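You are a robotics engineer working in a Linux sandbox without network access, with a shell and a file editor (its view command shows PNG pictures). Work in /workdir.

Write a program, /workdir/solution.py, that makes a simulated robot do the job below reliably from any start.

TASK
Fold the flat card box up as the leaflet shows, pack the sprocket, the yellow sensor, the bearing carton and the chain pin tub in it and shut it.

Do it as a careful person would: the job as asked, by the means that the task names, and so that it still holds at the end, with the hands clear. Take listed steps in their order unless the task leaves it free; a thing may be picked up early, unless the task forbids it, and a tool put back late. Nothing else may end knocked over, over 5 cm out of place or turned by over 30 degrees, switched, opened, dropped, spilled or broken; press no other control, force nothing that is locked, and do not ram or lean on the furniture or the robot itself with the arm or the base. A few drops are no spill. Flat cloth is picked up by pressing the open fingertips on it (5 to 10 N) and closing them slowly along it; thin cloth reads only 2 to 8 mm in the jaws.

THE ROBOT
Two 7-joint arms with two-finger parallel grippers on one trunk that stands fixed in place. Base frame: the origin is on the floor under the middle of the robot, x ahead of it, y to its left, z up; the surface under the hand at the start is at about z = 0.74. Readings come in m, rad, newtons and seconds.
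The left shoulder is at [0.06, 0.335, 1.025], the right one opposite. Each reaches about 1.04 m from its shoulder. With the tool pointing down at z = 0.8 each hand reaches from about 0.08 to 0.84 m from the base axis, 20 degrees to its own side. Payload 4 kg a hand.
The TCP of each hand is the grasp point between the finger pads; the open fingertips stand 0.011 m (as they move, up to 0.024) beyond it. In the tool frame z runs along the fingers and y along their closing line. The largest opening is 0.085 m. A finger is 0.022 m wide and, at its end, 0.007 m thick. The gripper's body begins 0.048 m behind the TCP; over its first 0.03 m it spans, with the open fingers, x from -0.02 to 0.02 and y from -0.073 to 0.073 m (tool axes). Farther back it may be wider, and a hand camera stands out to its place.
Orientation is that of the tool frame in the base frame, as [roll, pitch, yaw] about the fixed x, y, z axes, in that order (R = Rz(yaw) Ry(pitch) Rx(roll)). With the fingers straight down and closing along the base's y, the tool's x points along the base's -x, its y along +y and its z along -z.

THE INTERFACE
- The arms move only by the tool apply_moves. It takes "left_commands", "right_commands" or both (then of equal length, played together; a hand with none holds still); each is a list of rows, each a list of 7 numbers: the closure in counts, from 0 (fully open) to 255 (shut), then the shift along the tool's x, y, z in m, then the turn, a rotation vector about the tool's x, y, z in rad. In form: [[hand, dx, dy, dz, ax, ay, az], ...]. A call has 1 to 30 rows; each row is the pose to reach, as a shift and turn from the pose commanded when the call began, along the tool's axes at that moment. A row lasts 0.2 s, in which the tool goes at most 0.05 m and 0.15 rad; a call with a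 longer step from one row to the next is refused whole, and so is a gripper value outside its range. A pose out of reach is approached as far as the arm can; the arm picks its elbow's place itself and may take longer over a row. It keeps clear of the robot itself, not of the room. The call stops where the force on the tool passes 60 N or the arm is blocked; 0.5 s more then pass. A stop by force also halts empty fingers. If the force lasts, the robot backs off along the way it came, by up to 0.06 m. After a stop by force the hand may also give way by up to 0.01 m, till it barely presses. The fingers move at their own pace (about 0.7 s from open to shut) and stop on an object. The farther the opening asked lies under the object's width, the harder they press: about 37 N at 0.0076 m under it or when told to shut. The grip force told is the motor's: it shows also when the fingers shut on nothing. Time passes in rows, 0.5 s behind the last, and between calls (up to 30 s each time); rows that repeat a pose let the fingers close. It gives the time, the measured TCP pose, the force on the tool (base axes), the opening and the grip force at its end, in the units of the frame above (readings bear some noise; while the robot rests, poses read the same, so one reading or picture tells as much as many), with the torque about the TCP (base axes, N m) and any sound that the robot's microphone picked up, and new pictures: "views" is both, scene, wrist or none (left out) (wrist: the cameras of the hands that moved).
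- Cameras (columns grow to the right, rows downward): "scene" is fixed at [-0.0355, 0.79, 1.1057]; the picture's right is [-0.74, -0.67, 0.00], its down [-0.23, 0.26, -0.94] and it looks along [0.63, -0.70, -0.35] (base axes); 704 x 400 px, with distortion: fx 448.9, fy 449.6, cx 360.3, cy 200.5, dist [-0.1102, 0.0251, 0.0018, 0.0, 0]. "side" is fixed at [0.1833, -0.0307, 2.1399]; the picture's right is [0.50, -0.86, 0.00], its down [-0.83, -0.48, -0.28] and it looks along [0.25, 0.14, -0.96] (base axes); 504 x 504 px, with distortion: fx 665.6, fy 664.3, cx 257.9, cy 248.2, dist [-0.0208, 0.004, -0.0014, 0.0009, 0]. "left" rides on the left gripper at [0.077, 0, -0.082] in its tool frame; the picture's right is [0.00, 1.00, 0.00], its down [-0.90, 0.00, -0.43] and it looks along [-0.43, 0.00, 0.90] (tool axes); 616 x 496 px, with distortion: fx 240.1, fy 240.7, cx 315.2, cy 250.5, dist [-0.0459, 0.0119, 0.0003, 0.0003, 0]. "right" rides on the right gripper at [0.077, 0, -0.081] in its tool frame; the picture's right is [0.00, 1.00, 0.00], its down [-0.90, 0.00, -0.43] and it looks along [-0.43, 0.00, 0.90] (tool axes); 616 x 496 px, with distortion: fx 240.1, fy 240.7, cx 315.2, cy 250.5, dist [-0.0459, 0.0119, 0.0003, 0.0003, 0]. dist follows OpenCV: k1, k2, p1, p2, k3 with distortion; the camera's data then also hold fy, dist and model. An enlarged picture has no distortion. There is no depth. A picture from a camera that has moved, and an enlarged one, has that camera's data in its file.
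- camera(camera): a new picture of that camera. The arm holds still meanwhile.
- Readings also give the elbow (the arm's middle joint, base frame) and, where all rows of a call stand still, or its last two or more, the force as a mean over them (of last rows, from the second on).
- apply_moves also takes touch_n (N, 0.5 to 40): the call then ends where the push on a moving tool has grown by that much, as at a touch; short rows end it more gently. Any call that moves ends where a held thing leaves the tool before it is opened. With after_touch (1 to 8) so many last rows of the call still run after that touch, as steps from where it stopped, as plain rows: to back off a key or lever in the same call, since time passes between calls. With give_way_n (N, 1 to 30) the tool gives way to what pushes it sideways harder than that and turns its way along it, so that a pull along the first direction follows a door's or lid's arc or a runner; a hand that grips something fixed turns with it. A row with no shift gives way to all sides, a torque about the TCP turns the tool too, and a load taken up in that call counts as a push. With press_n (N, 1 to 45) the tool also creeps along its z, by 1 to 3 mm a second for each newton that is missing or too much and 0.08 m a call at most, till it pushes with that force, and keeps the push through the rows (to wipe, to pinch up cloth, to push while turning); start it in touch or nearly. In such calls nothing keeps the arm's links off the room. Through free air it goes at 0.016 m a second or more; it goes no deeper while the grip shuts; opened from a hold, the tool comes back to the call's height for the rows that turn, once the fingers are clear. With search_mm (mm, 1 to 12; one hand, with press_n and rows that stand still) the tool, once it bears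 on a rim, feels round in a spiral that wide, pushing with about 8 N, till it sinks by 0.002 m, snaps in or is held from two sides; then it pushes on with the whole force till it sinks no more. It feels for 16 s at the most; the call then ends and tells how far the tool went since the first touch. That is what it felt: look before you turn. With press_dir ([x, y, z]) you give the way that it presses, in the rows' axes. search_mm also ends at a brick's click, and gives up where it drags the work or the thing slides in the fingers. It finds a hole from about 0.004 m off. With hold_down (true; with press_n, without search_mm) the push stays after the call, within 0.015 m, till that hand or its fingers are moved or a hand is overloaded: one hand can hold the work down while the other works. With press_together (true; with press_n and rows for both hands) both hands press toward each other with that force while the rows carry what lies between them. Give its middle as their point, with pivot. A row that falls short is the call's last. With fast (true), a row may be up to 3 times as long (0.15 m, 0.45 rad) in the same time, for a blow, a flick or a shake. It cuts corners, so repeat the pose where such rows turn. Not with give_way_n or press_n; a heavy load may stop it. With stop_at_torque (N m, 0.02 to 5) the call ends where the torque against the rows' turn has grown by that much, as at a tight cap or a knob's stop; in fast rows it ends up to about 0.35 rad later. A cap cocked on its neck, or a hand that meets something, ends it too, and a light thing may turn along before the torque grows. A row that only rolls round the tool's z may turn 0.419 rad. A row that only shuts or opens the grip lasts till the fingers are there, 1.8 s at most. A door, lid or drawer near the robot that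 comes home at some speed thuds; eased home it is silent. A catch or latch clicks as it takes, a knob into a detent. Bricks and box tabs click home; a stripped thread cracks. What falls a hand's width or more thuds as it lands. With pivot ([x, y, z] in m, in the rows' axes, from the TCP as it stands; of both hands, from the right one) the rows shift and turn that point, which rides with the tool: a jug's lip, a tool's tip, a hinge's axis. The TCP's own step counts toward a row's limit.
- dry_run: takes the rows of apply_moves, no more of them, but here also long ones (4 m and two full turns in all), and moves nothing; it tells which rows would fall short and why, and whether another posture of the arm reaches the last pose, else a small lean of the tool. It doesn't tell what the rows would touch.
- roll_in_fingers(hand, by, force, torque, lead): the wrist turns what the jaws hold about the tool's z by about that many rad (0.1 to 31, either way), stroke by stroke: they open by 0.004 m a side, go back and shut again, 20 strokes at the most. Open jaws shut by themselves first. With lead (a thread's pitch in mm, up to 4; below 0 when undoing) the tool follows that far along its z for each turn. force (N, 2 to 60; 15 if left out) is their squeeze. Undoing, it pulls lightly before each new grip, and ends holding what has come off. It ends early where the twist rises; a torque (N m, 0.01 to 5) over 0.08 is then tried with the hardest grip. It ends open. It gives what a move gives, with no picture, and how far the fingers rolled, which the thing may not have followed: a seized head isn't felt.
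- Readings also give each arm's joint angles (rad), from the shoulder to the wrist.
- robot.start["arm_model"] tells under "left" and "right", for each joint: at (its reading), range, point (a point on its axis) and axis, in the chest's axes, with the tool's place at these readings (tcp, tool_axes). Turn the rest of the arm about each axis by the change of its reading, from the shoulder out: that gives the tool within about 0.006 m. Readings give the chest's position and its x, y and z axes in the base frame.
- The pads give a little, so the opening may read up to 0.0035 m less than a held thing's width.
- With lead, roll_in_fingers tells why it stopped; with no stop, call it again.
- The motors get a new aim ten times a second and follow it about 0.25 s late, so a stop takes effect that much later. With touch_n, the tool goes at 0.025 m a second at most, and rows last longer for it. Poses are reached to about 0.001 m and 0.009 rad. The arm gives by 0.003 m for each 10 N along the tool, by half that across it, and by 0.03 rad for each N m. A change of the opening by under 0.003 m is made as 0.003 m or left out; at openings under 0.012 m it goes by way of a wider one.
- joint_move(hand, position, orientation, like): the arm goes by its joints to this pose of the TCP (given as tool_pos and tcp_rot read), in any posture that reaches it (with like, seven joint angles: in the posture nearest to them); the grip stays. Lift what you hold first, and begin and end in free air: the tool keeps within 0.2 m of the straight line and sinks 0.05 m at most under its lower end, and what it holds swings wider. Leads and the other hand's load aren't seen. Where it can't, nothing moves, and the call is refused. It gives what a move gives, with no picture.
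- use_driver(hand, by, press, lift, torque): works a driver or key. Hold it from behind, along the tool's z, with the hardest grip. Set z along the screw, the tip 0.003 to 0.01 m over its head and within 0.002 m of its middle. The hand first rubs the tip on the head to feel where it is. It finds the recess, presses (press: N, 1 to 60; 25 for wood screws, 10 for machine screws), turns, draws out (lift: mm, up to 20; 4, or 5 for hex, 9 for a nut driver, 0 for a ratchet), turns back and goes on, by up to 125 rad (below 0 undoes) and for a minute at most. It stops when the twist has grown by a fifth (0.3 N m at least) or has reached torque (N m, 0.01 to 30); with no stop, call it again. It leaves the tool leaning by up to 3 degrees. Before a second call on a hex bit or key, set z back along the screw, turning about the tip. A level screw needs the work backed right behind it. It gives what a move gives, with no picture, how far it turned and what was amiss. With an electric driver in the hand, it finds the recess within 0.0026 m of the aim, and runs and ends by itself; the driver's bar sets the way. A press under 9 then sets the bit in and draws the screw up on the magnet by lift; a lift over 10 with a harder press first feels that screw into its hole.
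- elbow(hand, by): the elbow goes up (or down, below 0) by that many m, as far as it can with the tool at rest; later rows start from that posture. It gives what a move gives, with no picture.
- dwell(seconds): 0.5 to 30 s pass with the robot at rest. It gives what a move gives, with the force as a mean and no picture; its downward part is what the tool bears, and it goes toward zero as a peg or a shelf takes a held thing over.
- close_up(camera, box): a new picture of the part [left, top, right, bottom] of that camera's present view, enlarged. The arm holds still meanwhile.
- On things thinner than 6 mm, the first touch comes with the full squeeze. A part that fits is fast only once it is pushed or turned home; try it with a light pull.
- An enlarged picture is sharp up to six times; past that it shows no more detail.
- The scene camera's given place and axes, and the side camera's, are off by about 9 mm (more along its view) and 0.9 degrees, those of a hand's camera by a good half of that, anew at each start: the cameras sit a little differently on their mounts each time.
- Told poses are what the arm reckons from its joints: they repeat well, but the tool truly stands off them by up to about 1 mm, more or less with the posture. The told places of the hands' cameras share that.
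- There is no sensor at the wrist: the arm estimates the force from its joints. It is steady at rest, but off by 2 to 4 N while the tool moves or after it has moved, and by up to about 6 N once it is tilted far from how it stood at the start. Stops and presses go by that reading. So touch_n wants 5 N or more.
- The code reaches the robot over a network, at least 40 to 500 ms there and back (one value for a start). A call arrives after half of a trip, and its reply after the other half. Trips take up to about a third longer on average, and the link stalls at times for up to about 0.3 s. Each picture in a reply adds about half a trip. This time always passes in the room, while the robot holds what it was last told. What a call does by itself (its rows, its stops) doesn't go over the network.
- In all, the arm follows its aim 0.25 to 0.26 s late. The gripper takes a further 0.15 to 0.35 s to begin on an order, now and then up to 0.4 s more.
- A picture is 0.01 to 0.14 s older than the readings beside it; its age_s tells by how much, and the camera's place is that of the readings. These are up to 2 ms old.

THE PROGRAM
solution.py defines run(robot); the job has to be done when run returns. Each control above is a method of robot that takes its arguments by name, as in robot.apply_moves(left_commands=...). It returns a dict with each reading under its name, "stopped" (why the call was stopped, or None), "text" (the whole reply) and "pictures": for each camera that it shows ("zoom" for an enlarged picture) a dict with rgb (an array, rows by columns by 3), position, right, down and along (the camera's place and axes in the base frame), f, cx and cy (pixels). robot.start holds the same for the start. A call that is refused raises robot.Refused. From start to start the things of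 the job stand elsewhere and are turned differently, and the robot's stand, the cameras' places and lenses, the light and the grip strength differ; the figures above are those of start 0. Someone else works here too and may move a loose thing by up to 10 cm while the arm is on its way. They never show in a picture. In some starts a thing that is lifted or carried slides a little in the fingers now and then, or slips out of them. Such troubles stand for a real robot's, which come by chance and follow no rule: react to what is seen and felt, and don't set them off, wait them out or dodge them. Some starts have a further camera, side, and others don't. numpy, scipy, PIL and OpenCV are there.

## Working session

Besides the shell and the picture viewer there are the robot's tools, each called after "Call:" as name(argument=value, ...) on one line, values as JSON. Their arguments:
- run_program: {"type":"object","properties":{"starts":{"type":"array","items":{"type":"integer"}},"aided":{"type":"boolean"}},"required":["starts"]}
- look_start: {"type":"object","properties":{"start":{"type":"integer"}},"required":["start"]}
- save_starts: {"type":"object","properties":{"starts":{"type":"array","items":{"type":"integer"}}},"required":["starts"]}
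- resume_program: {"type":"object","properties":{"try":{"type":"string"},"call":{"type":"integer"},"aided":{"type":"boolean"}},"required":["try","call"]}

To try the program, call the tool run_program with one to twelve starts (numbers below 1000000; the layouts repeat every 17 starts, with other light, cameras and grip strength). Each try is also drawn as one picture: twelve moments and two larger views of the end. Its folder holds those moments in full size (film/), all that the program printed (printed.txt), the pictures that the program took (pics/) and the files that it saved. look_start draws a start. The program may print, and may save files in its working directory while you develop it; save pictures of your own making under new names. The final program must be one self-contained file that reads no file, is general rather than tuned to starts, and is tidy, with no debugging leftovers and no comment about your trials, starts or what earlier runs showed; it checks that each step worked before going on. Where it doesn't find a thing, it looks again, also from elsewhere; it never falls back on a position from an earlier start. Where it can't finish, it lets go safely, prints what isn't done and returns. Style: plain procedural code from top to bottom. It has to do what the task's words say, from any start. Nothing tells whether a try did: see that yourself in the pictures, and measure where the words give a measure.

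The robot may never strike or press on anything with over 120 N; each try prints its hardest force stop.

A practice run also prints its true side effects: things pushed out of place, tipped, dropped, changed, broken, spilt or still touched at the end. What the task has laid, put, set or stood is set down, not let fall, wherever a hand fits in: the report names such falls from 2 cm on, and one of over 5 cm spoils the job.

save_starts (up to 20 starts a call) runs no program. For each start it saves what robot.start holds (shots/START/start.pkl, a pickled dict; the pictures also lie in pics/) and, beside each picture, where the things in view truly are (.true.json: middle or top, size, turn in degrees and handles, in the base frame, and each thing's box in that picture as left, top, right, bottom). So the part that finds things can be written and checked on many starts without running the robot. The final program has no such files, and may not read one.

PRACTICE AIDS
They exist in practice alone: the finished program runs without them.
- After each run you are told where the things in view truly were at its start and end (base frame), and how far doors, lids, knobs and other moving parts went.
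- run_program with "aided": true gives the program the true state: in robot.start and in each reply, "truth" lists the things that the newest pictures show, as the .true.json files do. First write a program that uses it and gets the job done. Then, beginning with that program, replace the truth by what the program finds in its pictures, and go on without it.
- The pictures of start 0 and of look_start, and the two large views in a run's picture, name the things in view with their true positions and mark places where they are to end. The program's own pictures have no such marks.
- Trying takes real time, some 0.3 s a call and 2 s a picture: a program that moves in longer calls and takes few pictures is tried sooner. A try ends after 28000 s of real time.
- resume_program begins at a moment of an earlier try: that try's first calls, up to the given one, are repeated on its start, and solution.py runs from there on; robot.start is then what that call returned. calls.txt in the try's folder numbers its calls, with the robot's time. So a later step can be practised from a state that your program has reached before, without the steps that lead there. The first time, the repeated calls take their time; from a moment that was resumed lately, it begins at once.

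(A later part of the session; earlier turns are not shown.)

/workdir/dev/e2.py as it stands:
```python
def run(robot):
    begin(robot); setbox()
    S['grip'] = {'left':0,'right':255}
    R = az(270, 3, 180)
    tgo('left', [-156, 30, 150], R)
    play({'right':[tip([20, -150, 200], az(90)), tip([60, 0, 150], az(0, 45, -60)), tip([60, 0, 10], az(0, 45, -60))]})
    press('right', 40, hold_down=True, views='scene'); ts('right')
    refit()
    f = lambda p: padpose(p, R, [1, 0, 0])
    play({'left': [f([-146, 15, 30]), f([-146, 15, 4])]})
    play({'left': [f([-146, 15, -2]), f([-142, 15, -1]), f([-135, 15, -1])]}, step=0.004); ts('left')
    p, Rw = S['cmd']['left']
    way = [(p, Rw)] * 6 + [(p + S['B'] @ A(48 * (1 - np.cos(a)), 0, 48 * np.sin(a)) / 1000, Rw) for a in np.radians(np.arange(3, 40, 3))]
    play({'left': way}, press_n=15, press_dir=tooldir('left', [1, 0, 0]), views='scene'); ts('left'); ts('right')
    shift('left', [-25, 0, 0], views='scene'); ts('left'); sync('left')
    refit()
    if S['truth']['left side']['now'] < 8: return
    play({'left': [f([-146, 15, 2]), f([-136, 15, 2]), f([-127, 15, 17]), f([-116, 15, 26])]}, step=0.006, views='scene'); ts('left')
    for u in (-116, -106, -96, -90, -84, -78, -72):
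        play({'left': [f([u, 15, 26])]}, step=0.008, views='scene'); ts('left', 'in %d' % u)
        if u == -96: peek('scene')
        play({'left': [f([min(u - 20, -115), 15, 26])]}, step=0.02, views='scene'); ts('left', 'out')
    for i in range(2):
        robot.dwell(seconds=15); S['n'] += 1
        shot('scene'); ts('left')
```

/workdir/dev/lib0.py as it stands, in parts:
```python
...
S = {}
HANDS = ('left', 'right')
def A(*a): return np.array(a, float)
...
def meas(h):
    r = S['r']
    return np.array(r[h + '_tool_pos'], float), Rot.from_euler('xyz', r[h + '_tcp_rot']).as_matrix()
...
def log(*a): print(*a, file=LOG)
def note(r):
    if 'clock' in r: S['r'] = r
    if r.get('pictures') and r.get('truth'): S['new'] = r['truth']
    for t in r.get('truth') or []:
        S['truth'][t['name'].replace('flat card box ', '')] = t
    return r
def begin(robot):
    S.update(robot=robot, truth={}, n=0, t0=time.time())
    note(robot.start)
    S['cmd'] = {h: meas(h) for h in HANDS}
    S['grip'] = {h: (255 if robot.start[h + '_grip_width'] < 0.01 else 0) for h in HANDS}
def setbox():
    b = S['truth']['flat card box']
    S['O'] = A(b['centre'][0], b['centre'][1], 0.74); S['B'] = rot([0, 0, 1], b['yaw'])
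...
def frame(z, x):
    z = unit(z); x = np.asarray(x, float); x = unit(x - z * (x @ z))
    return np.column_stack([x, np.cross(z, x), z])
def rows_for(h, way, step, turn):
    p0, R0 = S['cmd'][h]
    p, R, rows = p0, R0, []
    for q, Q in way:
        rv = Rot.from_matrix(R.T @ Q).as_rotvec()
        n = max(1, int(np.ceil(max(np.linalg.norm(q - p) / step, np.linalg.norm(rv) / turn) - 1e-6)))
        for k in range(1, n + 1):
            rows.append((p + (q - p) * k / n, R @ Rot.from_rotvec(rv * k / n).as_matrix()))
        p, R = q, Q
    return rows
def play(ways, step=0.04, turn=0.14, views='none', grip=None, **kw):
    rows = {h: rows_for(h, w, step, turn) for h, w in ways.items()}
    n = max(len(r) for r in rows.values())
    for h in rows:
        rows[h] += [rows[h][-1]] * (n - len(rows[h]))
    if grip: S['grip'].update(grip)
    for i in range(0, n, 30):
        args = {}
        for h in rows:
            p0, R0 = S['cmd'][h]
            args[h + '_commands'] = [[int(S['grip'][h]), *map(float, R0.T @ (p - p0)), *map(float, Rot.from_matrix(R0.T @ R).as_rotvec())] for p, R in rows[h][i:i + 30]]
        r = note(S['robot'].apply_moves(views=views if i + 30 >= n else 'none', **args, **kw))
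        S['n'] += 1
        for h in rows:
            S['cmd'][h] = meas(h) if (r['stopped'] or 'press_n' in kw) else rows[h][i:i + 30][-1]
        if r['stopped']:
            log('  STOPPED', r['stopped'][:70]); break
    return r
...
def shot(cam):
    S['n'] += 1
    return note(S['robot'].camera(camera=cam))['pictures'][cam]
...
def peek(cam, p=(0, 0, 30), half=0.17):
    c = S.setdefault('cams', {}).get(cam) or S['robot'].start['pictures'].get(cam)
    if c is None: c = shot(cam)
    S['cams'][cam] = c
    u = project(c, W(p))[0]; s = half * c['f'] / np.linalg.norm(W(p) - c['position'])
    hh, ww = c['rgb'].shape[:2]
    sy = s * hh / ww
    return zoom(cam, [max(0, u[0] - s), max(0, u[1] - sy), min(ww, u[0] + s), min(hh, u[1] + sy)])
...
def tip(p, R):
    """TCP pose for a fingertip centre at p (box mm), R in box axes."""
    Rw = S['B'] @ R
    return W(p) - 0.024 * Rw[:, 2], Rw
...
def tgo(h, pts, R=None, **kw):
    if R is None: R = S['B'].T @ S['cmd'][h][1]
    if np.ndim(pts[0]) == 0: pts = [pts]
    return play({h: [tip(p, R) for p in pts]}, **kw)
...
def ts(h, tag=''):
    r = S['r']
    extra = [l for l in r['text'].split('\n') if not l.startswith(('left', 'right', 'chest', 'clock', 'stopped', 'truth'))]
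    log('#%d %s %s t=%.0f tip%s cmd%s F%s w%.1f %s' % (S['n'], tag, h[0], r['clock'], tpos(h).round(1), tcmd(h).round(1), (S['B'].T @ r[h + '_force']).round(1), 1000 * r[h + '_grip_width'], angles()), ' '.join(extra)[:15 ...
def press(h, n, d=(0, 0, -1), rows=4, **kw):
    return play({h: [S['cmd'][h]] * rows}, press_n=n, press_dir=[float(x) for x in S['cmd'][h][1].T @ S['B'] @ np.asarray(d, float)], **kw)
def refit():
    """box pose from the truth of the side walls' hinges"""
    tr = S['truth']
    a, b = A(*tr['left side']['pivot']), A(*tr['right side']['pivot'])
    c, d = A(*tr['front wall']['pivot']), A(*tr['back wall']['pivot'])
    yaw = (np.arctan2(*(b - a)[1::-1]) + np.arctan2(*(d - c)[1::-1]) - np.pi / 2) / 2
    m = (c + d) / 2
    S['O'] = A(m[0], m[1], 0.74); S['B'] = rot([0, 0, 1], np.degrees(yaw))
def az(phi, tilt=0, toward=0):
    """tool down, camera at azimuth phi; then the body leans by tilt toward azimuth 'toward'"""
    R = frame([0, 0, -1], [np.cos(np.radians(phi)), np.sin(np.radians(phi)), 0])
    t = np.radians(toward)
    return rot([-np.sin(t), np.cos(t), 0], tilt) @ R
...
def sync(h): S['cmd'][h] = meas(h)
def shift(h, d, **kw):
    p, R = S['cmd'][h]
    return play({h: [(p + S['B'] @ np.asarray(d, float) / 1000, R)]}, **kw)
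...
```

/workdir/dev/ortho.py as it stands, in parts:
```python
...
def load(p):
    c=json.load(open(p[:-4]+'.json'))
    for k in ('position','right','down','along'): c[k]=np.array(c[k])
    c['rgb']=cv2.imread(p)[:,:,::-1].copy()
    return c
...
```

```bash
cd /workdir; ./lg
```

```text
runs/012_start4 13:09:22
#3 r t=6 tip[83.6 -344.9 200.8] cmd[83.6 -344.9 200.8] F[0.6 -0.3 1.8] w0.0 |[0 0 1] y-9.0 t0 
#5 l t=10 tip[-93.1 15.2 -11.2] cmd[-91.9 15 -11.8] F[-0.9 0.8 3.8] w85.1 
#6 l t=14 tip[-1.1 15 18.4] cmd[-1.1 15 18.4] F[0.4 0.1 1.3] w85.1 |[32 4 2] y-6.0 t0 
#6 r t=14 tip[80.1 -346.2 201 ] cmd[80.1 -346.2 200.8] F[0.9 0 0.8] w0.0 
#7 l t=15 tip[-26.1 14.8 18.6] cmd[-26.1 15 18.4] F[0.1 0.2 1.6] w85.1 |[32 4 2] y-6.0 t0 
000_left 000_right 000_scene 000_side 004_scene 007_scene 008_scene 
```

```bash
cd /workdir; cat runs/012_start4/calls.txt; python3 - <<'E'
import pickle
for s in range(17):
    d=pickle.load(open(f'shots/{s}/start.pkl','rb'))
    print(s, d['left_tool_pos'], d['right_tool_pos'], d['left_joint angles'], d['right_joint angles'], d['chest position'])
E
```

```text
1 2.8 s apply_moves
2 5.1 s apply_moves
3 6.2 s apply_moves
4 7.9 s apply_moves
5 9.7 s apply_moves
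6 14.2 s apply_moves
7 15.1 s apply_moves
0 [0.4332, 0.1544, 1.0539] [0.4945, -0.2258, 0.9869] [-0.012, 0.311, -0.613, 1.522, 0.182, 1.363, 2.524] [-0.408, 0.59, -1.049, 1.559, 0.525, 1.297, 2.431] [-0.0001, 0.0001, 1.0249]
1 [0.5219, 0.1503, 1.0086] [0.4672, -0.2776, 1.0592] [-0.045, 0.576, -0.723, 1.339, 0.377, 1.365, 2.468] [-0.691, 0.597, -1.405, 1.503, 0.588, 1.534, 2.436] [-0.0002, -0.0, 1.0249]
2 [0.437, 0.1429, 1.0456] [0.486, -0.243, 1.0088] [0.005, 0.344, -0.637, 1.515, 0.206, 1.351, 2.482] [-0.447, 0.522, -1.019, 1.552, 0.456, 1.325, 2.515] [-0.0, -0.0001, 1.0247]
3 [0.5057, 0.1989, 0.998] [0.4843, -0.2466, 1.0508] [-0.236, 0.548, -0.848, 1.473, 0.415, 1.307, 2.492] [-0.55, 0.6, -1.292, 1.454, 0.572, 1.51, 2.417] [0.0, -0.0, 1.0249]
4 [0.5281, 0.1283, 1.0053] [0.5204, -0.3512, 0.9741] [0.056, 0.586, -0.623, 1.295, 0.337, 1.365, 2.475] [0.689, 0.675, 1.274, 1.588, -0.656, 1.37, -2.482] [0.0001, -0.0001, 1.0245]
5 [0.4575, 0.0471, 0.9983] [0.5496, -0.4415, 1.0259] [0.438, 0.483, -0.284, 1.401, 0.136, 1.276, 2.409] [0.38, 0.663, 1.157, 1.321, -0.599, 1.525, -2.428] [-0.0002, -0.0002, 1.0249]
6 [0.5198, 0.1567, 0.9852] [0.4992, -0.2138, 1.0094] [-0.127, 0.628, -0.857, 1.401, 0.476, 1.328, 2.393] [-0.335, 0.552, -0.97, 1.484, 0.461, 1.347, 2.475] [-0.0, -0.0001, 1.0246]
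7 [0.5078, 0.196, 1.0355] [0.5536, -0.293, 0.984] [-0.129, 0.471, -0.67, 1.384, 0.293, 1.384, 2.599] [-0.489, 0.719, -1.063, 1.386, 0.621, 1.396, 2.571] [-0.0, 0.0001, 1.0248]
8 [0.3759, 0.0121, 0.9884] [0.5094, -0.3665, 1.0357] [0.689, 0.387, -0.138, 1.569, 0.056, 1.189, 2.304] [0.525, 0.445, 0.937, 1.482, -0.36, 1.395, -2.714] [0.0, 0.0001, 1.0247]
9 [0.4429, 0.123, 1.0527] [0.5007, -0.2118, 1.0605] [0.11, 0.361, -0.555, 1.452, 0.19, 1.382, 2.47] [-0.29, 0.494, -0.909, 1.356, 0.386, 1.473, 2.545] [-0.0001, -0.0002, 1.0248]
10 [0.544, 0.3118, 0.9987] [0.5305, -0.1151, 1.0171] [-0.513, 0.644, -0.986, 1.4, 0.534, 1.379, 2.662] [0.161, 0.567, -0.476, 1.241, 0.253, 1.391, 2.525] [0.0001, -0.0002, 1.0247]
11 [0.5349, 0.3271, 0.9871] [0.4989, -0.3348, 0.9837] [-0.656, 0.785, -1.295, 1.456, 0.754, 1.461, 2.505] [0.677, 0.51, 1.058, 1.639, -0.463, 1.267, -2.672] [0.0001, -0.0001, 1.0248]
12 [0.5049, 0.327, 1.0163] [0.3733, -0.0485, 1.0427] [0.618, 0.447, 0.932, 1.546, -0.368, 1.333, -2.793] [0.613, 0.286, -0.155, 1.534, 0.044, 1.323, 2.37] [-0.0, 0.0001, 1.0249]
13 [0.4815, 0.2521, 1.0296] [0.5483, -0.2534, 0.9784] [-0.288, 0.382, -0.674, 1.529, 0.243, 1.316, 2.73] [-0.391, 0.695, -1.002, 1.407, 0.585, 1.354, 2.513] [-0.0001, -0.0, 1.0248]
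14 [0.472, 0.269, 1.0437] [0.5116, -0.183, 0.976] [-0.539, 0.442, -1.03, 1.527, 0.382, 1.389, 2.625] [-0.175, 0.579, -0.805, 1.484, 0.429, 1.26, 2.461] [-0.0001, 0.0, 1.0249]
15 [0.5271, 0.2355, 0.9861] [0.4998, -0.2136, 0.9715] [-0.447, 0.757, -1.236, 1.45, 0.714, 1.433, 2.346] [-0.291, 0.562, -0.876, 1.562, 0.449, 1.23, 2.482] [0.0001, -0.0001, 1.0247]
16 [0.5419, 0.0443, 1.0611] [0.5323, -0.3572, 1.0001] [0.302, 0.677, -0.543, 0.92, 0.33, 1.614, 2.412] [0.539, 0.552, 0.988, 1.487, -0.464, 1.351, -2.662] [-0.0002, 0.0, 1.0248]
```

View /workdir/runs/012_start4/pics/004_scene.png

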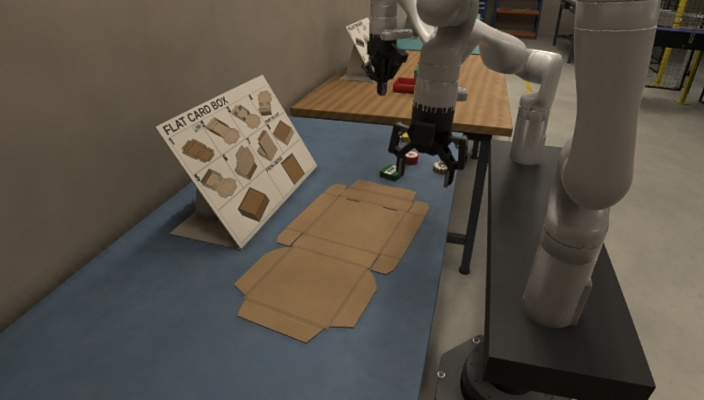

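```bash
cd /workdir; cat > dev/kin.py <<'E'
import pickle, numpy as np
from scipy.spatial.transform import Rotation as Rot
from scipy.optimize import least_squares
_d = pickle.load(open('/workdir/shots/0/start.pkl', 'rb'))
AM = _d['arm_model']; CH = np.array(_d['chest position'])
def fk(h, q, pts=False):
    m = AM[h]; R = np.eye(3); t = np.zeros(3); P = []
    for i in range(7):
        a = np.array(m['axis'][i]); p = np.array(m['point'][i])
        P.append(R @ p + t + CH)
        Ri = Rot.from_rotvec(a / np.linalg.norm(a) * (q[i] - m['at'][i])).as_matrix()
        t = R @ (p - Ri @ p) + t; R = R @ Ri
    out = R @ np.array(m['tcp']) + t + CH, R @ np.array(m['tool_axes']).T
    return (out + (P,)) if pts else out
def ik(h, p, R, q0, w=0.02):
    lo, hi = np.array(AM[h]['range']).T
    q0 = np.array(q0, float)
    def res(q):
        a, B = fk(h, q)
        return np.r_[(a - p) * 10, Rot.from_matrix(B @ R.T).as_rotvec() * 3, w * (q - q0) * [1, 0.3, 2, 0.3, 0.5, 0.3, 0.1]]
    s = least_squares(res, np.clip(q0, lo + 1e-3, hi - 1e-3), bounds=(lo, hi))
    return s.x, np.linalg.norm(s.fun[:3]) * 100, np.degrees(np.linalg.norm(s.fun[3:6]) / 3)
E
python3 - <<'E'
exec(open('/workdir/dev/kin.py').read()); 
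import os; os.chdir('/workdir/tmp'); exec(open('/workdir/dev/lib0.py').read())
d=pickle.load(open('/workdir/shots/4/start.pkl','rb'))
for h in HANDS: print(fk(h,d[h+'_joint angles'])[0], d[h+'_tool_pos'])
for h,p in (('left',A(0.42,0.25,1.0)),('right',A(0.42,-0.2,1.0))):
    for phi in (0,90,-90,180):
        q,e,a=ik(h,p,az(phi),[0,0.4,0,1.5,0,1.2,0]); print(h,phi,q.round(2),round(e,1),round(a,1))
E
```

```text
[0.5276 0.1287 1.0055] [0.5281, 0.1283, 1.0053]
[ 0.5203 -0.3516  0.9747] [0.5204, -0.3512, 0.9741]
left 0 [ 0.18  0.2  -0.04  1.79  0.01  1.15 -0.22] 0.0 0.0
left 90 [ 0.18  0.2  -0.04  1.79  0.01  1.15 -1.79] 0.0 0.0
left -90 [ 0.18  0.2  -0.04  1.79  0.01  1.15  1.35] 0.0 0.0
left 180 [ 1.03  0.28  1.03  1.82 -0.26  1.19 -3.05] 0.2 0.0
right 0 [ 0.3   0.23 -0.06  1.75  0.01  1.16 -0.36] 0.0 0.0
right 90 [ 0.29  0.23 -0.06  1.75  0.01  1.16  1.21] 0.0 0.0
right -90 [ 0.3   0.23 -0.06  1.75  0.01  1.16 -1.93] 0.0 0.0
right 180 [ 1.22  0.38  1.21  1.78 -0.38  1.24 -3.05] 0.2 0.0
```

```bash
cd /workdir; python3 - <<'E'
s=open('dev/lib0.py').read()
a=s.index('def rows_for'); b=s.index('def play')
s=s[:a]+'''def split(h, p, R):
    """tool orientation as (lean vector, heading), the heading unwrapped so that the wrist stays in its range"""
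    axis = np.cross([0, 0, -1], R[:, 2]); n = np.linalg.norm(axis)
    lean = axis / n * np.arctan2(n, -R[2, 2]) if n > 1e-9 else np.zeros(3)
    x = Rot.from_rotvec(-lean).apply(R[:, 0])
    w = p - 0.3 * R[:, 2]
    c = np.arctan2(w[1] - (0.335 if h == 'left' else -0.335), w[0] - 0.06)
    return lean, c + (np.arctan2(x[1], x[0]) - c + np.pi) % (2 * np.pi) - np.pi
def join(lean, phi):
    return Rot.from_rotvec(lean).as_matrix() @ frame([0, 0, -1], [np.cos(phi), np.sin(phi), 0])
def rows_for(h, way, step, turn):
    p, R = S['cmd'][h]
    rows = []
    for q, Q in way:
        (l0, f0), (l1, f1) = split(h, p, R), split(h, q, Q)
        ang = np.hypot(np.linalg.norm(l1 - l0), f1 - f0) * 1.03
        n = max(1, int(np.ceil(max(np.linalg.norm(q - p) / step, ang / turn) - 1e-6)))
        for t in np.arange(1, n + 1) / n:
            Rt = join(l0 + (l1 - l0) * t, f0 + (f1 - f0) * t)
            rows.append(((p + 0.024 * R[:, 2]) * (1 - t) + (q + 0.024 * Q[:, 2]) * t - 0.024 * Rt[:, 2], Rt))
        p, R = q, Q
    return rows
'''+s[b:]
s=s.replace("""        if r['stopped']:
            log(""","""        extra = [l for l in r['text'].split('\\n') if not l.startswith(('left_', 'right_', 'left joints', 'right joints', 'chest', 'clock', 'stopped', 'truth'))]
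        if extra: log('   #%d says:' % S['n'], ' '.join(extra)[:200])
        for h in rows:
            if np.linalg.norm(meas(h)[0] - S['cmd'][h][0]) > 0.03: log('FAR', h, r[h + '_joint angles']); raise SystemExit
        if r['stopped']:
            log(""")
s=s.replace(", ' '.join(extra)[:150])",")")
s+='''
READY = {'left': ([0.42, 0.25, 1.0], [0.18, 0.2, -0.04, 1.79, 0.01, 1.15, -0.22]), 'right': ([0.42, -0.2, 1.0], [0.3, 0.23, -0.06, 1.75, 0.01, 1.16, -0.36])}
def ready():
    order = HANDS if S['r']['left_tool_pos'][1] + S['r']['right_tool_pos'][1] < 0 else HANDS[::-1]
    for h in order:
        r = note(S['robot'].joint_move(hand=h, position=READY[h][0], orientation=[np.pi, 0, 0], like=READY[h][1])); S['n'] += 1
        sync(h); log(h, r[h + '_joint angles'], r['clock'])
def jq(h): log('   q', h, S['r'][h + '_joint angles'], 'elbow', S['r'][h + '_elbow'])
'''
open('dev/lib0.py','w').write(s)
s=open('dev/e2.py').read()
s=s.replace("begin(robot); setbox()","begin(robot); setbox(); ready()")
s=s.replace("tip([20, -150, 200], az(90)), ","")
s=s.replace("refit()\n    f =","refit(); jq('left'); jq('right')\n    f =")
open('dev/e2.py','w').write(s)
E
./mk lib0 e2
```

```text
ok
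```

Call:
run_program(starts=[4], aided=true)

```text
start 4: the program ran to its end; ended at 87 s after 29 calls; force stops 0; side effects: spares box is still touched; picture: runs/013_start4/film.png
truly, at the start (base frame, m): flat card box middle [0.468, 0.154, 0.741], turned -9.0 degrees; sprocket middle [0.304, -0.171, 0.752], turned 46.0 degrees; flat card box inside top [0.468, 0.156, 0.743], turned -9.0 degrees; yellow sensor middle [0.442, -0.372, 0.75], turned -66.0 degrees; bearing carton middle [0.439, -0.1, 0.75], turned -109.0 degrees; chain pin tub middle [0.403, -0.204, 0.753], turned 39.0 degrees; flat card box right side middle [0.583, 0.137, 0.741], turned to 0.0 degrees (shut 90.0, open 0.0); flat card box right front ear middle [0.565, 0.021, 0.741], turned to -0.0 degrees (shut 90.0, open 0.0); flat card box front wall middle [0.451, 0.04, 0.741], turned to -0.0 degrees (shut 90.0, open 0.0); leaflet middle [0.767, 0.11, 0.873], turned -92.0 degrees; flat card box wall top middle [0.447, 0.013, 0.741], turned to -0.0 degrees (shut 90.0, open 0.0); flat card box right back ear middle [0.599, 0.251, 0.741], turned to 0.0 degrees (shut 90.0, open 0.0); flat card box back wall middle [0.485, 0.269, 0.741], turned to -0.0 degrees (shut 90.0, open 0.0); flat card box inner wall middle [0.443, -0.014, 0.741], turned to 0.0 degrees (shut 90.0, open 0.0); flat card box left side middle [0.354, 0.172, 0.741], turned to 0.0 degrees (shut 90.0, open 0.0); flat card box left front ear middle [0.336, 0.055, 0.741], turned to -0.0 degrees (shut 90.0, open 0.0)
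truly, at the end (base frame, m): flat card box middle [0.477, 0.159, 0.741], turned -9.0 degrees; sprocket middle [0.304, -0.171, 0.752], turned 46.0 degrees; flat card box inside top [0.477, 0.16, 0.743], turned -9.0 degrees; yellow sensor middle [0.442, -0.372, 0.75], turned -66.0 degrees; bearing carton middle [0.439, -0.1, 0.75], turned -109.0 degrees; chain pin tub middle [0.403, -0.204, 0.753], turned 39.0 degrees; flat card box left side middle [0.364, 0.176, 0.75], turned to 21.6 degrees (shut 90.0, open 0.0); flat card box right side middle [0.591, 0.141, 0.742], turned to 0.1 degrees (shut 90.0, open 0.0); flat card box left back ear middle [0.381, 0.289, 0.75], turned to 0.0 degrees (shut 90.0, open 0.0); flat card box right front ear middle [0.573, 0.025, 0.742], turned to 0.0 degrees (shut 90.0, open 0.0); flat card box front wall middle [0.459, 0.044, 0.742], turned to 0.0 degrees (shut 90.0, open 0.0); flat card box back wall middle [0.494, 0.273, 0.741], turned to 0.1 degrees (shut 90.0, open 0.0); flat card box left front ear middle [0.347, 0.059, 0.75], turned to -0.0 degrees (shut 90.0, open 0.0); flat card box right back ear middle [0.608, 0.255, 0.742], turned to 0.1 degrees (shut 90.0, open 0.0); flat card box wall top middle [0.455, 0.017, 0.742], turned to -0.0 degrees (shut 90.0, open 0.0); flat card box inner wall middle [0.451, -0.01, 0.742], turned to -0.0 degrees (shut 90.0, open 0.0)
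truly, parts that move: flat card box right side turns from 90 (shut) to 0 (open) degrees: 0 at the start, 0 to 0.1 on the way, 0.1 at the end; flat card box right front ear turns from 90 (shut) to 0 (open) degrees: -0 at the start, -0 to -0 on the way, 0 at the end; flat card box front wall turns from 90 (shut) to 0 (open) degrees: -0 at the start, -0 to -0 on the way, 0 at the end; flat card box wall top turns from 90 (shut) to 0 (open) degrees: -0 at the start, -0 to -0 on the way, -0 at the end; flat card box right back ear turns from 90 (shut) to 0 (open) degrees: 0 at the start, 0 to 0.1 on the way, 0.1 at the end; flat card box back wall turns from 90 (shut) to 0 (open) degrees: -0 at the start, -0 to 0.1 on the way, 0.1 at the end; flat card box inner wall turns from 90 (shut) to 0 (open) degrees: 0 at the start, 0 to 0 on the way, -0 at the end; flat card box left side turns from 90 (shut) to 0 (open) degrees: 0 at the start, 0 to 47.7 on the way, 21.6 at the end
```

```bash
cd /workdir; ./lg
```

```text
runs/013_start4 13:14:36
left [0.202, 0.197, -0.016, 1.794, 0.003, 1.154, -0.218] 8.6
right [0.302, 0.227, -0.047, 1.758, 0.007, 1.154, -0.353] 15.5
#5 r t=24 tip[59.3 0.4 6.5] cmd[59.3 0.4 6.5] F[-7.7 -10.5 32.3] w0.0 |[1 2 1] y-8.0 t0
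 q left [0.176, 0.122, -0.305, 2.227, 0.08, 0.752, 1.192] elbow [0.11, 0.3269, 1.4431]
 q right [0.265, 1.178, -0.344, 1.197, -0.646, 0.871, -0.098] elbow [0.436, -0.2339, 1.1881]
#7 l t=28 tip[-95.2 15.7 -11.3] cmd[-91.9 15 -11.8] F[-5.6 0.6 5.3] w85.6 
#8 l t=32 tip[-78.6 18 17.6] cmd[-78.6 18 17.6] F[-13.1 4.3 5.1] w85.6 LS=38.1 |[6 3 1] y-9.0 t0
#8 r t=32 tip[64.9 1.2 6.5] cmd[58 -1.8 6.5] F[-1.1 -5 37.9] w0.0 
#9 l t=34 tip[-94.1 15.5 18.4] cmd[-103.6 18 17.6] F[0.8 0.1 1.3] w85.1 LS=13.8 |[7 4 1] y-9.0 t0
#10 l t=37 tip[-80.5 15.4 14.3] cmd[-72.9 15 15.2] F[-10.6 1.4 4.3] w85.6 LS=47.7 |[0 0 1] y-9.0 t0
#11 in -116 l t=38 tip[-80.4 15.4 14.3] cmd[-72.9 15 15.2] F[-10.4 1.7 4.5] w85.6 LS=47.7 |[0 0 1] y-9.0 t0
#12 out l t=39 tip[-92.9 15.2 14.8] cmd[-92.9 15 15.2] F[0.6 0.9 0.7] w85.1 LS=21.6 |[0 0 1] y-9.0 t0
#13 in -106 l t=40 tip[-63 15 14.3] cmd[-62.9 15 15.2] F[0.9 0.5 0.1] w85.1 LS=21.6 |[0 0 1] y-9.0 t0
#14 out l t=41 tip[-82.5 14.9 15.4] cmd[-82.9 15 15.2] F[0 1.3 1.1] w85.1 LS=21.6 |[0 0 1] y-9.0 t0
#15 in -96 l t=43 tip[-52.9 14.9 14.1] cmd[-52.9 15 15.2] F[1.1 0.8 0.4] w85.1 LS=21.6 |[0 0 1] y-9.0 t0
#17 out l t=44 tip[-72.9 14.6 14.6] cmd[-72.9 15 15.2] F[1.6 0.3 0 ] w85.1 LS=21.6 |[0 0 1] y-9.0 t0
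#18 in -90 l t=46 tip[-46.6 14.9 14.3] cmd[-46.9 15 15.2] F[1.5 0.8 0.5] w85.1 LS=21.6 |[0 0 1] y-9.0 t0
#19 out l t=47 tip[-71.7 15.4 14.8] cmd[-71.9 15 15.2] F[2.1 0.3 0.2] w85.1 LS=21.6 |[0 0 1] y-9.0 t0
#20 in -84 l t=48 tip[-40.9 15.6 14.3] cmd[-40.9 15 15.2] F[0 2.6 -0.1] w85.1 LS=21.6 |[0 0 1] y-9.0 t0
#21 out l t=49 tip[-71.8 15.3 14.5] cmd[-71.9 15 15.2] F[1.2 1.3 0.6] w85.1 LS=21.6 |[0 0 1] y-9.0 t0
#22 in -78 l t=51 tip[-34.5 14.8 14.7] cmd[-34.9 15 15.2] F[1.1 0.5 0 ] w85.1 LS=21.6 |[0 0 1] y-9.0 t0
#23 out l t=52 tip[-72.2 14.6 14.8] cmd[-71.9 15 15.2] F[0.6 0.4 0.7] w85.1 LS=21.6 |[0 0 1] y-9.0 t0
#24 in -72 l t=54 tip[-29.1 15.2 14.8] cmd[-28.9 15 15.2] F[-0.4 0.6 1 ] w85.1 LS=21.6 |[0 0 1] y-9.0 t0
#25 out l t=56 tip[-72.2 15.1 14.5] cmd[-71.9 15 15.2] F[-0.7 -0.2 0.9] w85.1 LS=21.6 |[0 0 1] y-9.0 t0
#27 l t=56 tip[-72.2 15.1 14.5] cmd[-71.9 15 15.2] F[-0.7 -0.2 0.9] w85.1 LS=21.6 |[0 0 1] y-9.0 t0
#29 l t=56 tip[-72.2 15.1 14.5] cmd[-71.9 15 15.2] F[-0.7 -0.2 0.9] w85.1 LS=21.6 |[0 1 1] y-9.0 t0
000_left 000_right 000_scene 000_side 008_scene 011_scene 012_scene 013_scene 014_scene 015_scene 016_scene 017_scene 018_scene 019_zoom 020_scene 021_scene 022_scene 023_scene 024_scene 025_scene 026_scene 027_scene 028_scene 031_scene 034_scene 
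```

```bash
cd /workdir; cat > dev/e2.py <<'E'
def run(robot):
    begin(robot); shot('scene'); refit()
    S['grip'] = {'left':255,'right':255}
    shift('left', [0, 0, 40])
    R = az(0)
    tgo('left', [-165, 10, 50], R)
    def arc(a, r=34): return [-91.5 - 11 - r * np.cos(np.radians(a)) - 1.5, 10, max(r * np.sin(np.radians(a)) - 8, 1)] if a > 89 else [-91.5 - 11 - 48 * np.cos(np.radians(a)) + 2, 10, min(max(48 * np.sin(np.radians(a)) - 12, 1), 26)]
    a0 = 20
    for a in (60, 75, 90, 105, 120, 135, 150, 165):
        pts = [[-160, 10, 50], [-160, 10, 2]] if a0 < 45 else [arc(a0 - 10)]
        if a > 89:
            pts += [arc(b) for b in np.arange(a0, 89, 10)] + [[-91.5 - 11 - 1.5 - 34 * np.cos(np.radians(b)), 10, 34 * np.sin(np.radians(b)) + (b - 90) / 30] for b in np.linspace(90, a, 4)]
        else:
            pts += [arc(b) for b in np.linspace(a0, a, 5)]
        tgo('left', pts, step=0.012, views='scene'); ts('left', 'in %d' % a)
        if a == 120: peek('scene')
        tgo('left', pts[::-1][:4] + [[-150, 10, 30]], step=0.02, views='scene'); ts('left', 'out')
        a0 = S['truth']['left side']['now']
        if a0 > 92: break
    for i in range(2):
        note(robot.dwell(seconds=15)); S['n'] += 1
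        shot('scene'); ts('left')
E
./mk lib0 e2; sed -n 9,13p runs/013_start4/calls.txt
```

```text
ok
9 33.5 s apply_moves
10 36.9 s apply_moves
11 37.8 s apply_moves
12 38.7 s apply_moves
13 40.4 s apply_moves
```

Call:
resume_program(try="013_start4", call=12, aided=true)

```text
start 4: the program ran to its end; ended at 116 s after 24 calls; force stops 0; side effects: spares box is still touched; picture: runs/014_start4/film.png
truly, at the start (base frame, m): flat card box middle [0.468, 0.154, 0.741], turned -9.0 degrees; sprocket middle [0.304, -0.171, 0.752], turned 46.0 degrees; flat card box inside top [0.468, 0.156, 0.743], turned -9.0 degrees; yellow sensor middle [0.442, -0.372, 0.75], turned -66.0 degrees; bearing carton middle [0.439, -0.1, 0.75], turned -109.0 degrees; chain pin tub middle [0.403, -0.204, 0.753], turned 39.0 degrees; flat card box right side middle [0.583, 0.137, 0.741], turned to 0.0 degrees (shut 90.0, open 0.0); flat card box right front ear middle [0.565, 0.021, 0.741], turned to -0.0 degrees (shut 90.0, open 0.0); flat card box front wall middle [0.451, 0.04, 0.741], turned to -0.0 degrees (shut 90.0, open 0.0); leaflet middle [0.767, 0.11, 0.873], turned -92.0 degrees; flat card box wall top middle [0.447, 0.013, 0.741], turned to -0.0 degrees (shut 90.0, open 0.0); flat card box right back ear middle [0.599, 0.251, 0.741], turned to 0.0 degrees (shut 90.0, open 0.0); flat card box back wall middle [0.485, 0.269, 0.741], turned to -0.0 degrees (shut 90.0, open 0.0); flat card box inner wall middle [0.443, -0.014, 0.741], turned to 0.0 degrees (shut 90.0, open 0.0); flat card box left side middle [0.354, 0.172, 0.741], turned to 0.0 degrees (shut 90.0, open 0.0); flat card box left front ear middle [0.336, 0.055, 0.741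], turned to -0.0 degrees (shut 90.0, open 0.0)
truly, at the end (base frame, m): flat card box middle [0.477, 0.159, 0.741], turned -9.0 degrees; sprocket middle [0.304, -0.171, 0.752], turned 46.0 degrees; flat card box inside top [0.477, 0.161, 0.743], turned -9.0 degrees; yellow sensor middle [0.442, -0.372, 0.75], turned -66.0 degrees; bearing carton middle [0.439, -0.1, 0.75], turned -109.0 degrees; chain pin tub middle [0.403, -0.204, 0.753], turned 39.0 degrees; flat card box right side middle [0.591, 0.142, 0.742], turned to 0.2 degrees (shut 90.0, open 0.0); flat card box left side middle [0.382, 0.173, 0.765], turned to 78.3 degrees (shut 90.0, open 0.0); flat card box right front ear middle [0.574, 0.026, 0.742], turned to 0.0 degrees (shut 90.0, open 0.0); flat card box left back ear middle [0.393, 0.287, 0.764], turned to -12.0 degrees (shut 90.0, open 0.0); flat card box front wall middle [0.46, 0.044, 0.742], turned to 0.1 degrees (shut 90.0, open 0.0); flat card box left front ear middle [0.358, 0.059, 0.764], turned to -12.0 degrees (shut 90.0, open 0.0); flat card box right back ear middle [0.608, 0.256, 0.742], turned to 0.1 degrees (shut 90.0, open 0.0); flat card box wall top middle [0.456, 0.017, 0.742], turned to -0.0 degrees (shut 90.0, open 0.0); flat card box back wall middle [0.494, 0.273, 0.741], turned to 0.1 degrees (shut 90.0, open 0.0); flat card box inner wall middle [0.452, -0.009, 0.742], turned to -0.0 degrees (shut 90.0, open 0.0)
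truly, parts that move: flat card box right side turns from 90 (shut) to 0 (open) degrees: 0 at the start, 0 to 0.2 on the way, 0.2 at the end; flat card box right front ear turns from 90 (shut) to 0 (open) degrees: -0 at the start, -0 to -0 on the way, 0 at the end; flat card box front wall turns from 90 (shut) to 0 (open) degrees: -0 at the start, -0 to 0.1 on the way, 0.1 at the end; flat card box wall top turns from 90 (shut) to 0 (open) degrees: -0 at the start, -0 to -0 on the way, -0 at the end; flat card box right back ear turns from 90 (shut) to 0 (open) degrees: 0 at the start, 0 to 0.1 on the way, 0.1 at the end; flat card box back wall turns from 90 (shut) to 0 (open) degrees: -0 at the start, -0 to 0.2 on the way, 0.1 at the end; flat card box inner wall turns from 90 (shut) to 0 (open) degrees: 0 at the start, 0 to 0 on the way, -0 at the end; flat card box left side turns from 90 (shut) to 0 (open) degrees: 0 at the start, 0 to 144.9 on the way, 78.3 at the end
```

```bash
cd /workdir; ./lg
```

```text
runs/014_start4 13:17:48
#4 in 60 l t=46 tip[-130.8 10.2 26.3] cmd[-124.5 10 26 ] F[-8.5 0.3 4.8] w0.0 LS=54.9 |[1 -0 1] y-9.0 t0
#5 out l t=48 tip[-150.3 9.7 30 ] cmd[-150 10 30] F[0 1.9 0.1] w0.0 LS=25.3 |[1 -0 1] y-9.0 t0
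#6 in 75 l t=51 tip[-115.7 10.3 26.1] cmd[-112.9 10 26 ] F[-3.7 0.2 1.4] w0.0 LS=75.1 |[1 -0 1] y-9.0 t0
#7 out l t=53 tip[-150 9.8 29.7] cmd[-150 10 30] F[0 -0.7 1.3] w0.0 LS=36.2 |[1 -0 1] y-9.0 t0
#8 in 90 l t=57 tip[-106.2 10 32.7] cmd[-104 10 34] F[-2.5 0.2 -1.2] w0.0 LS=87.0 |[1 -0 1] y-9.0 t0
#9 out l t=59 tip[-150.7 10 29.7] cmd[-150 10 30] F[0.4 1 0.9] w0.0 LS=45.4 |[1 -0 1] y-9.0 t0
#10 in 105 l t=62 tip[-98.6 10.1 32.6] cmd[-95.2 10 33.3] F[-4 0.3 2 ] w0.0 LS=98.8 |[1 -0 1] y-9.0 t0
#11 out l t=64 tip[-150.6 9.7 30.1] cmd[-150 10 30] F[1.6 0.2 0.8] w0.0 LS=50.7 |[1 -0 1] y-9.0 t0
#12 in 120 l t=67 tip[-89.8 10 30.3] cmd[-87 10 30.4] F[-3.9 0 2.8] w0.0 LS=115.3 |[1 -0 1] y-9.0 t0
#14 out l t=70 tip[-149.9 9.7 29.9] cmd[-150 10 30] F[0.9 -0.3 0.3] w0.0 LS=58.8 |[1 -0 1] y-9.0 t0
#15 in 135 l t=72 tip[-82.4 9.9 25.7] cmd[-80 10 25.5] F[-4.2 -0.4 4.5] w0.0 LS=131.4 |[0 1 1] y-9.0 t0
#16 out l t=74 tip[-150.6 10 29.5] cmd[-150 10 30] F[0.6 0.8 1 ] w0.0 LS=66.8 |[0 1 1] y-9.0 t0
#17 in 150 l t=77 tip[-78.8 10.1 22.8] cmd[-74.6 10 19 ] F[-7.9 3 11.3] w0.0 LBE=-6.8 LFE=-6.8 LS=138.9 |[0 1 1] y-9.0 t0
#18 out l t=79 tip[-150 9.5 30.4] cmd[-150 10 30] F[0.5 -0 1.3] w0.0 LS=72.6 |[0 1 1] y-9.0 t0
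#19 in 165 l t=82 tip[-76 9.9 20.7] cmd[-71.2 10 11.3] F[-13.5 1.3 25.6] w0.0 LBE=-19.4 LFE=-19.4 LS=144.9 |[0 1 1] y-9.0 t0
#20 out l t=84 tip[-150.1 9.4 29.8] cmd[-150 10 30] F[0.8 0.9 0.9] w0.0 LBE=-12.0 LFE=-12.1 LS=78.3 |[0 1 1] y-9.0 t0
#22 l t=100 tip[-150.1 9.4 29.8] cmd[-150 10 30] F[0.9 0.9 0.8] w0.0 LBE=-12.0 LFE=-12.1 LS=78.3 |[0 1 1] y-9.0 t0
#24 l t=116 tip[-150.1 9.4 29.8] cmd[-150 10 30] F[0.8 0.9 0.9] w0.0 LBE=-12.0 LFE=-12.0 LS=78.3 |[0 1 1] y-9.0 t0
018_scene 019_scene 022_scene 023_scene 024_scene 025_scene 026_scene 027_scene 028_scene 029_scene 030_scene 031_zoom 032_scene 033_scene 034_scene 035_scene 036_scene 037_scene 038_scene 041_scene 044_scene 
```

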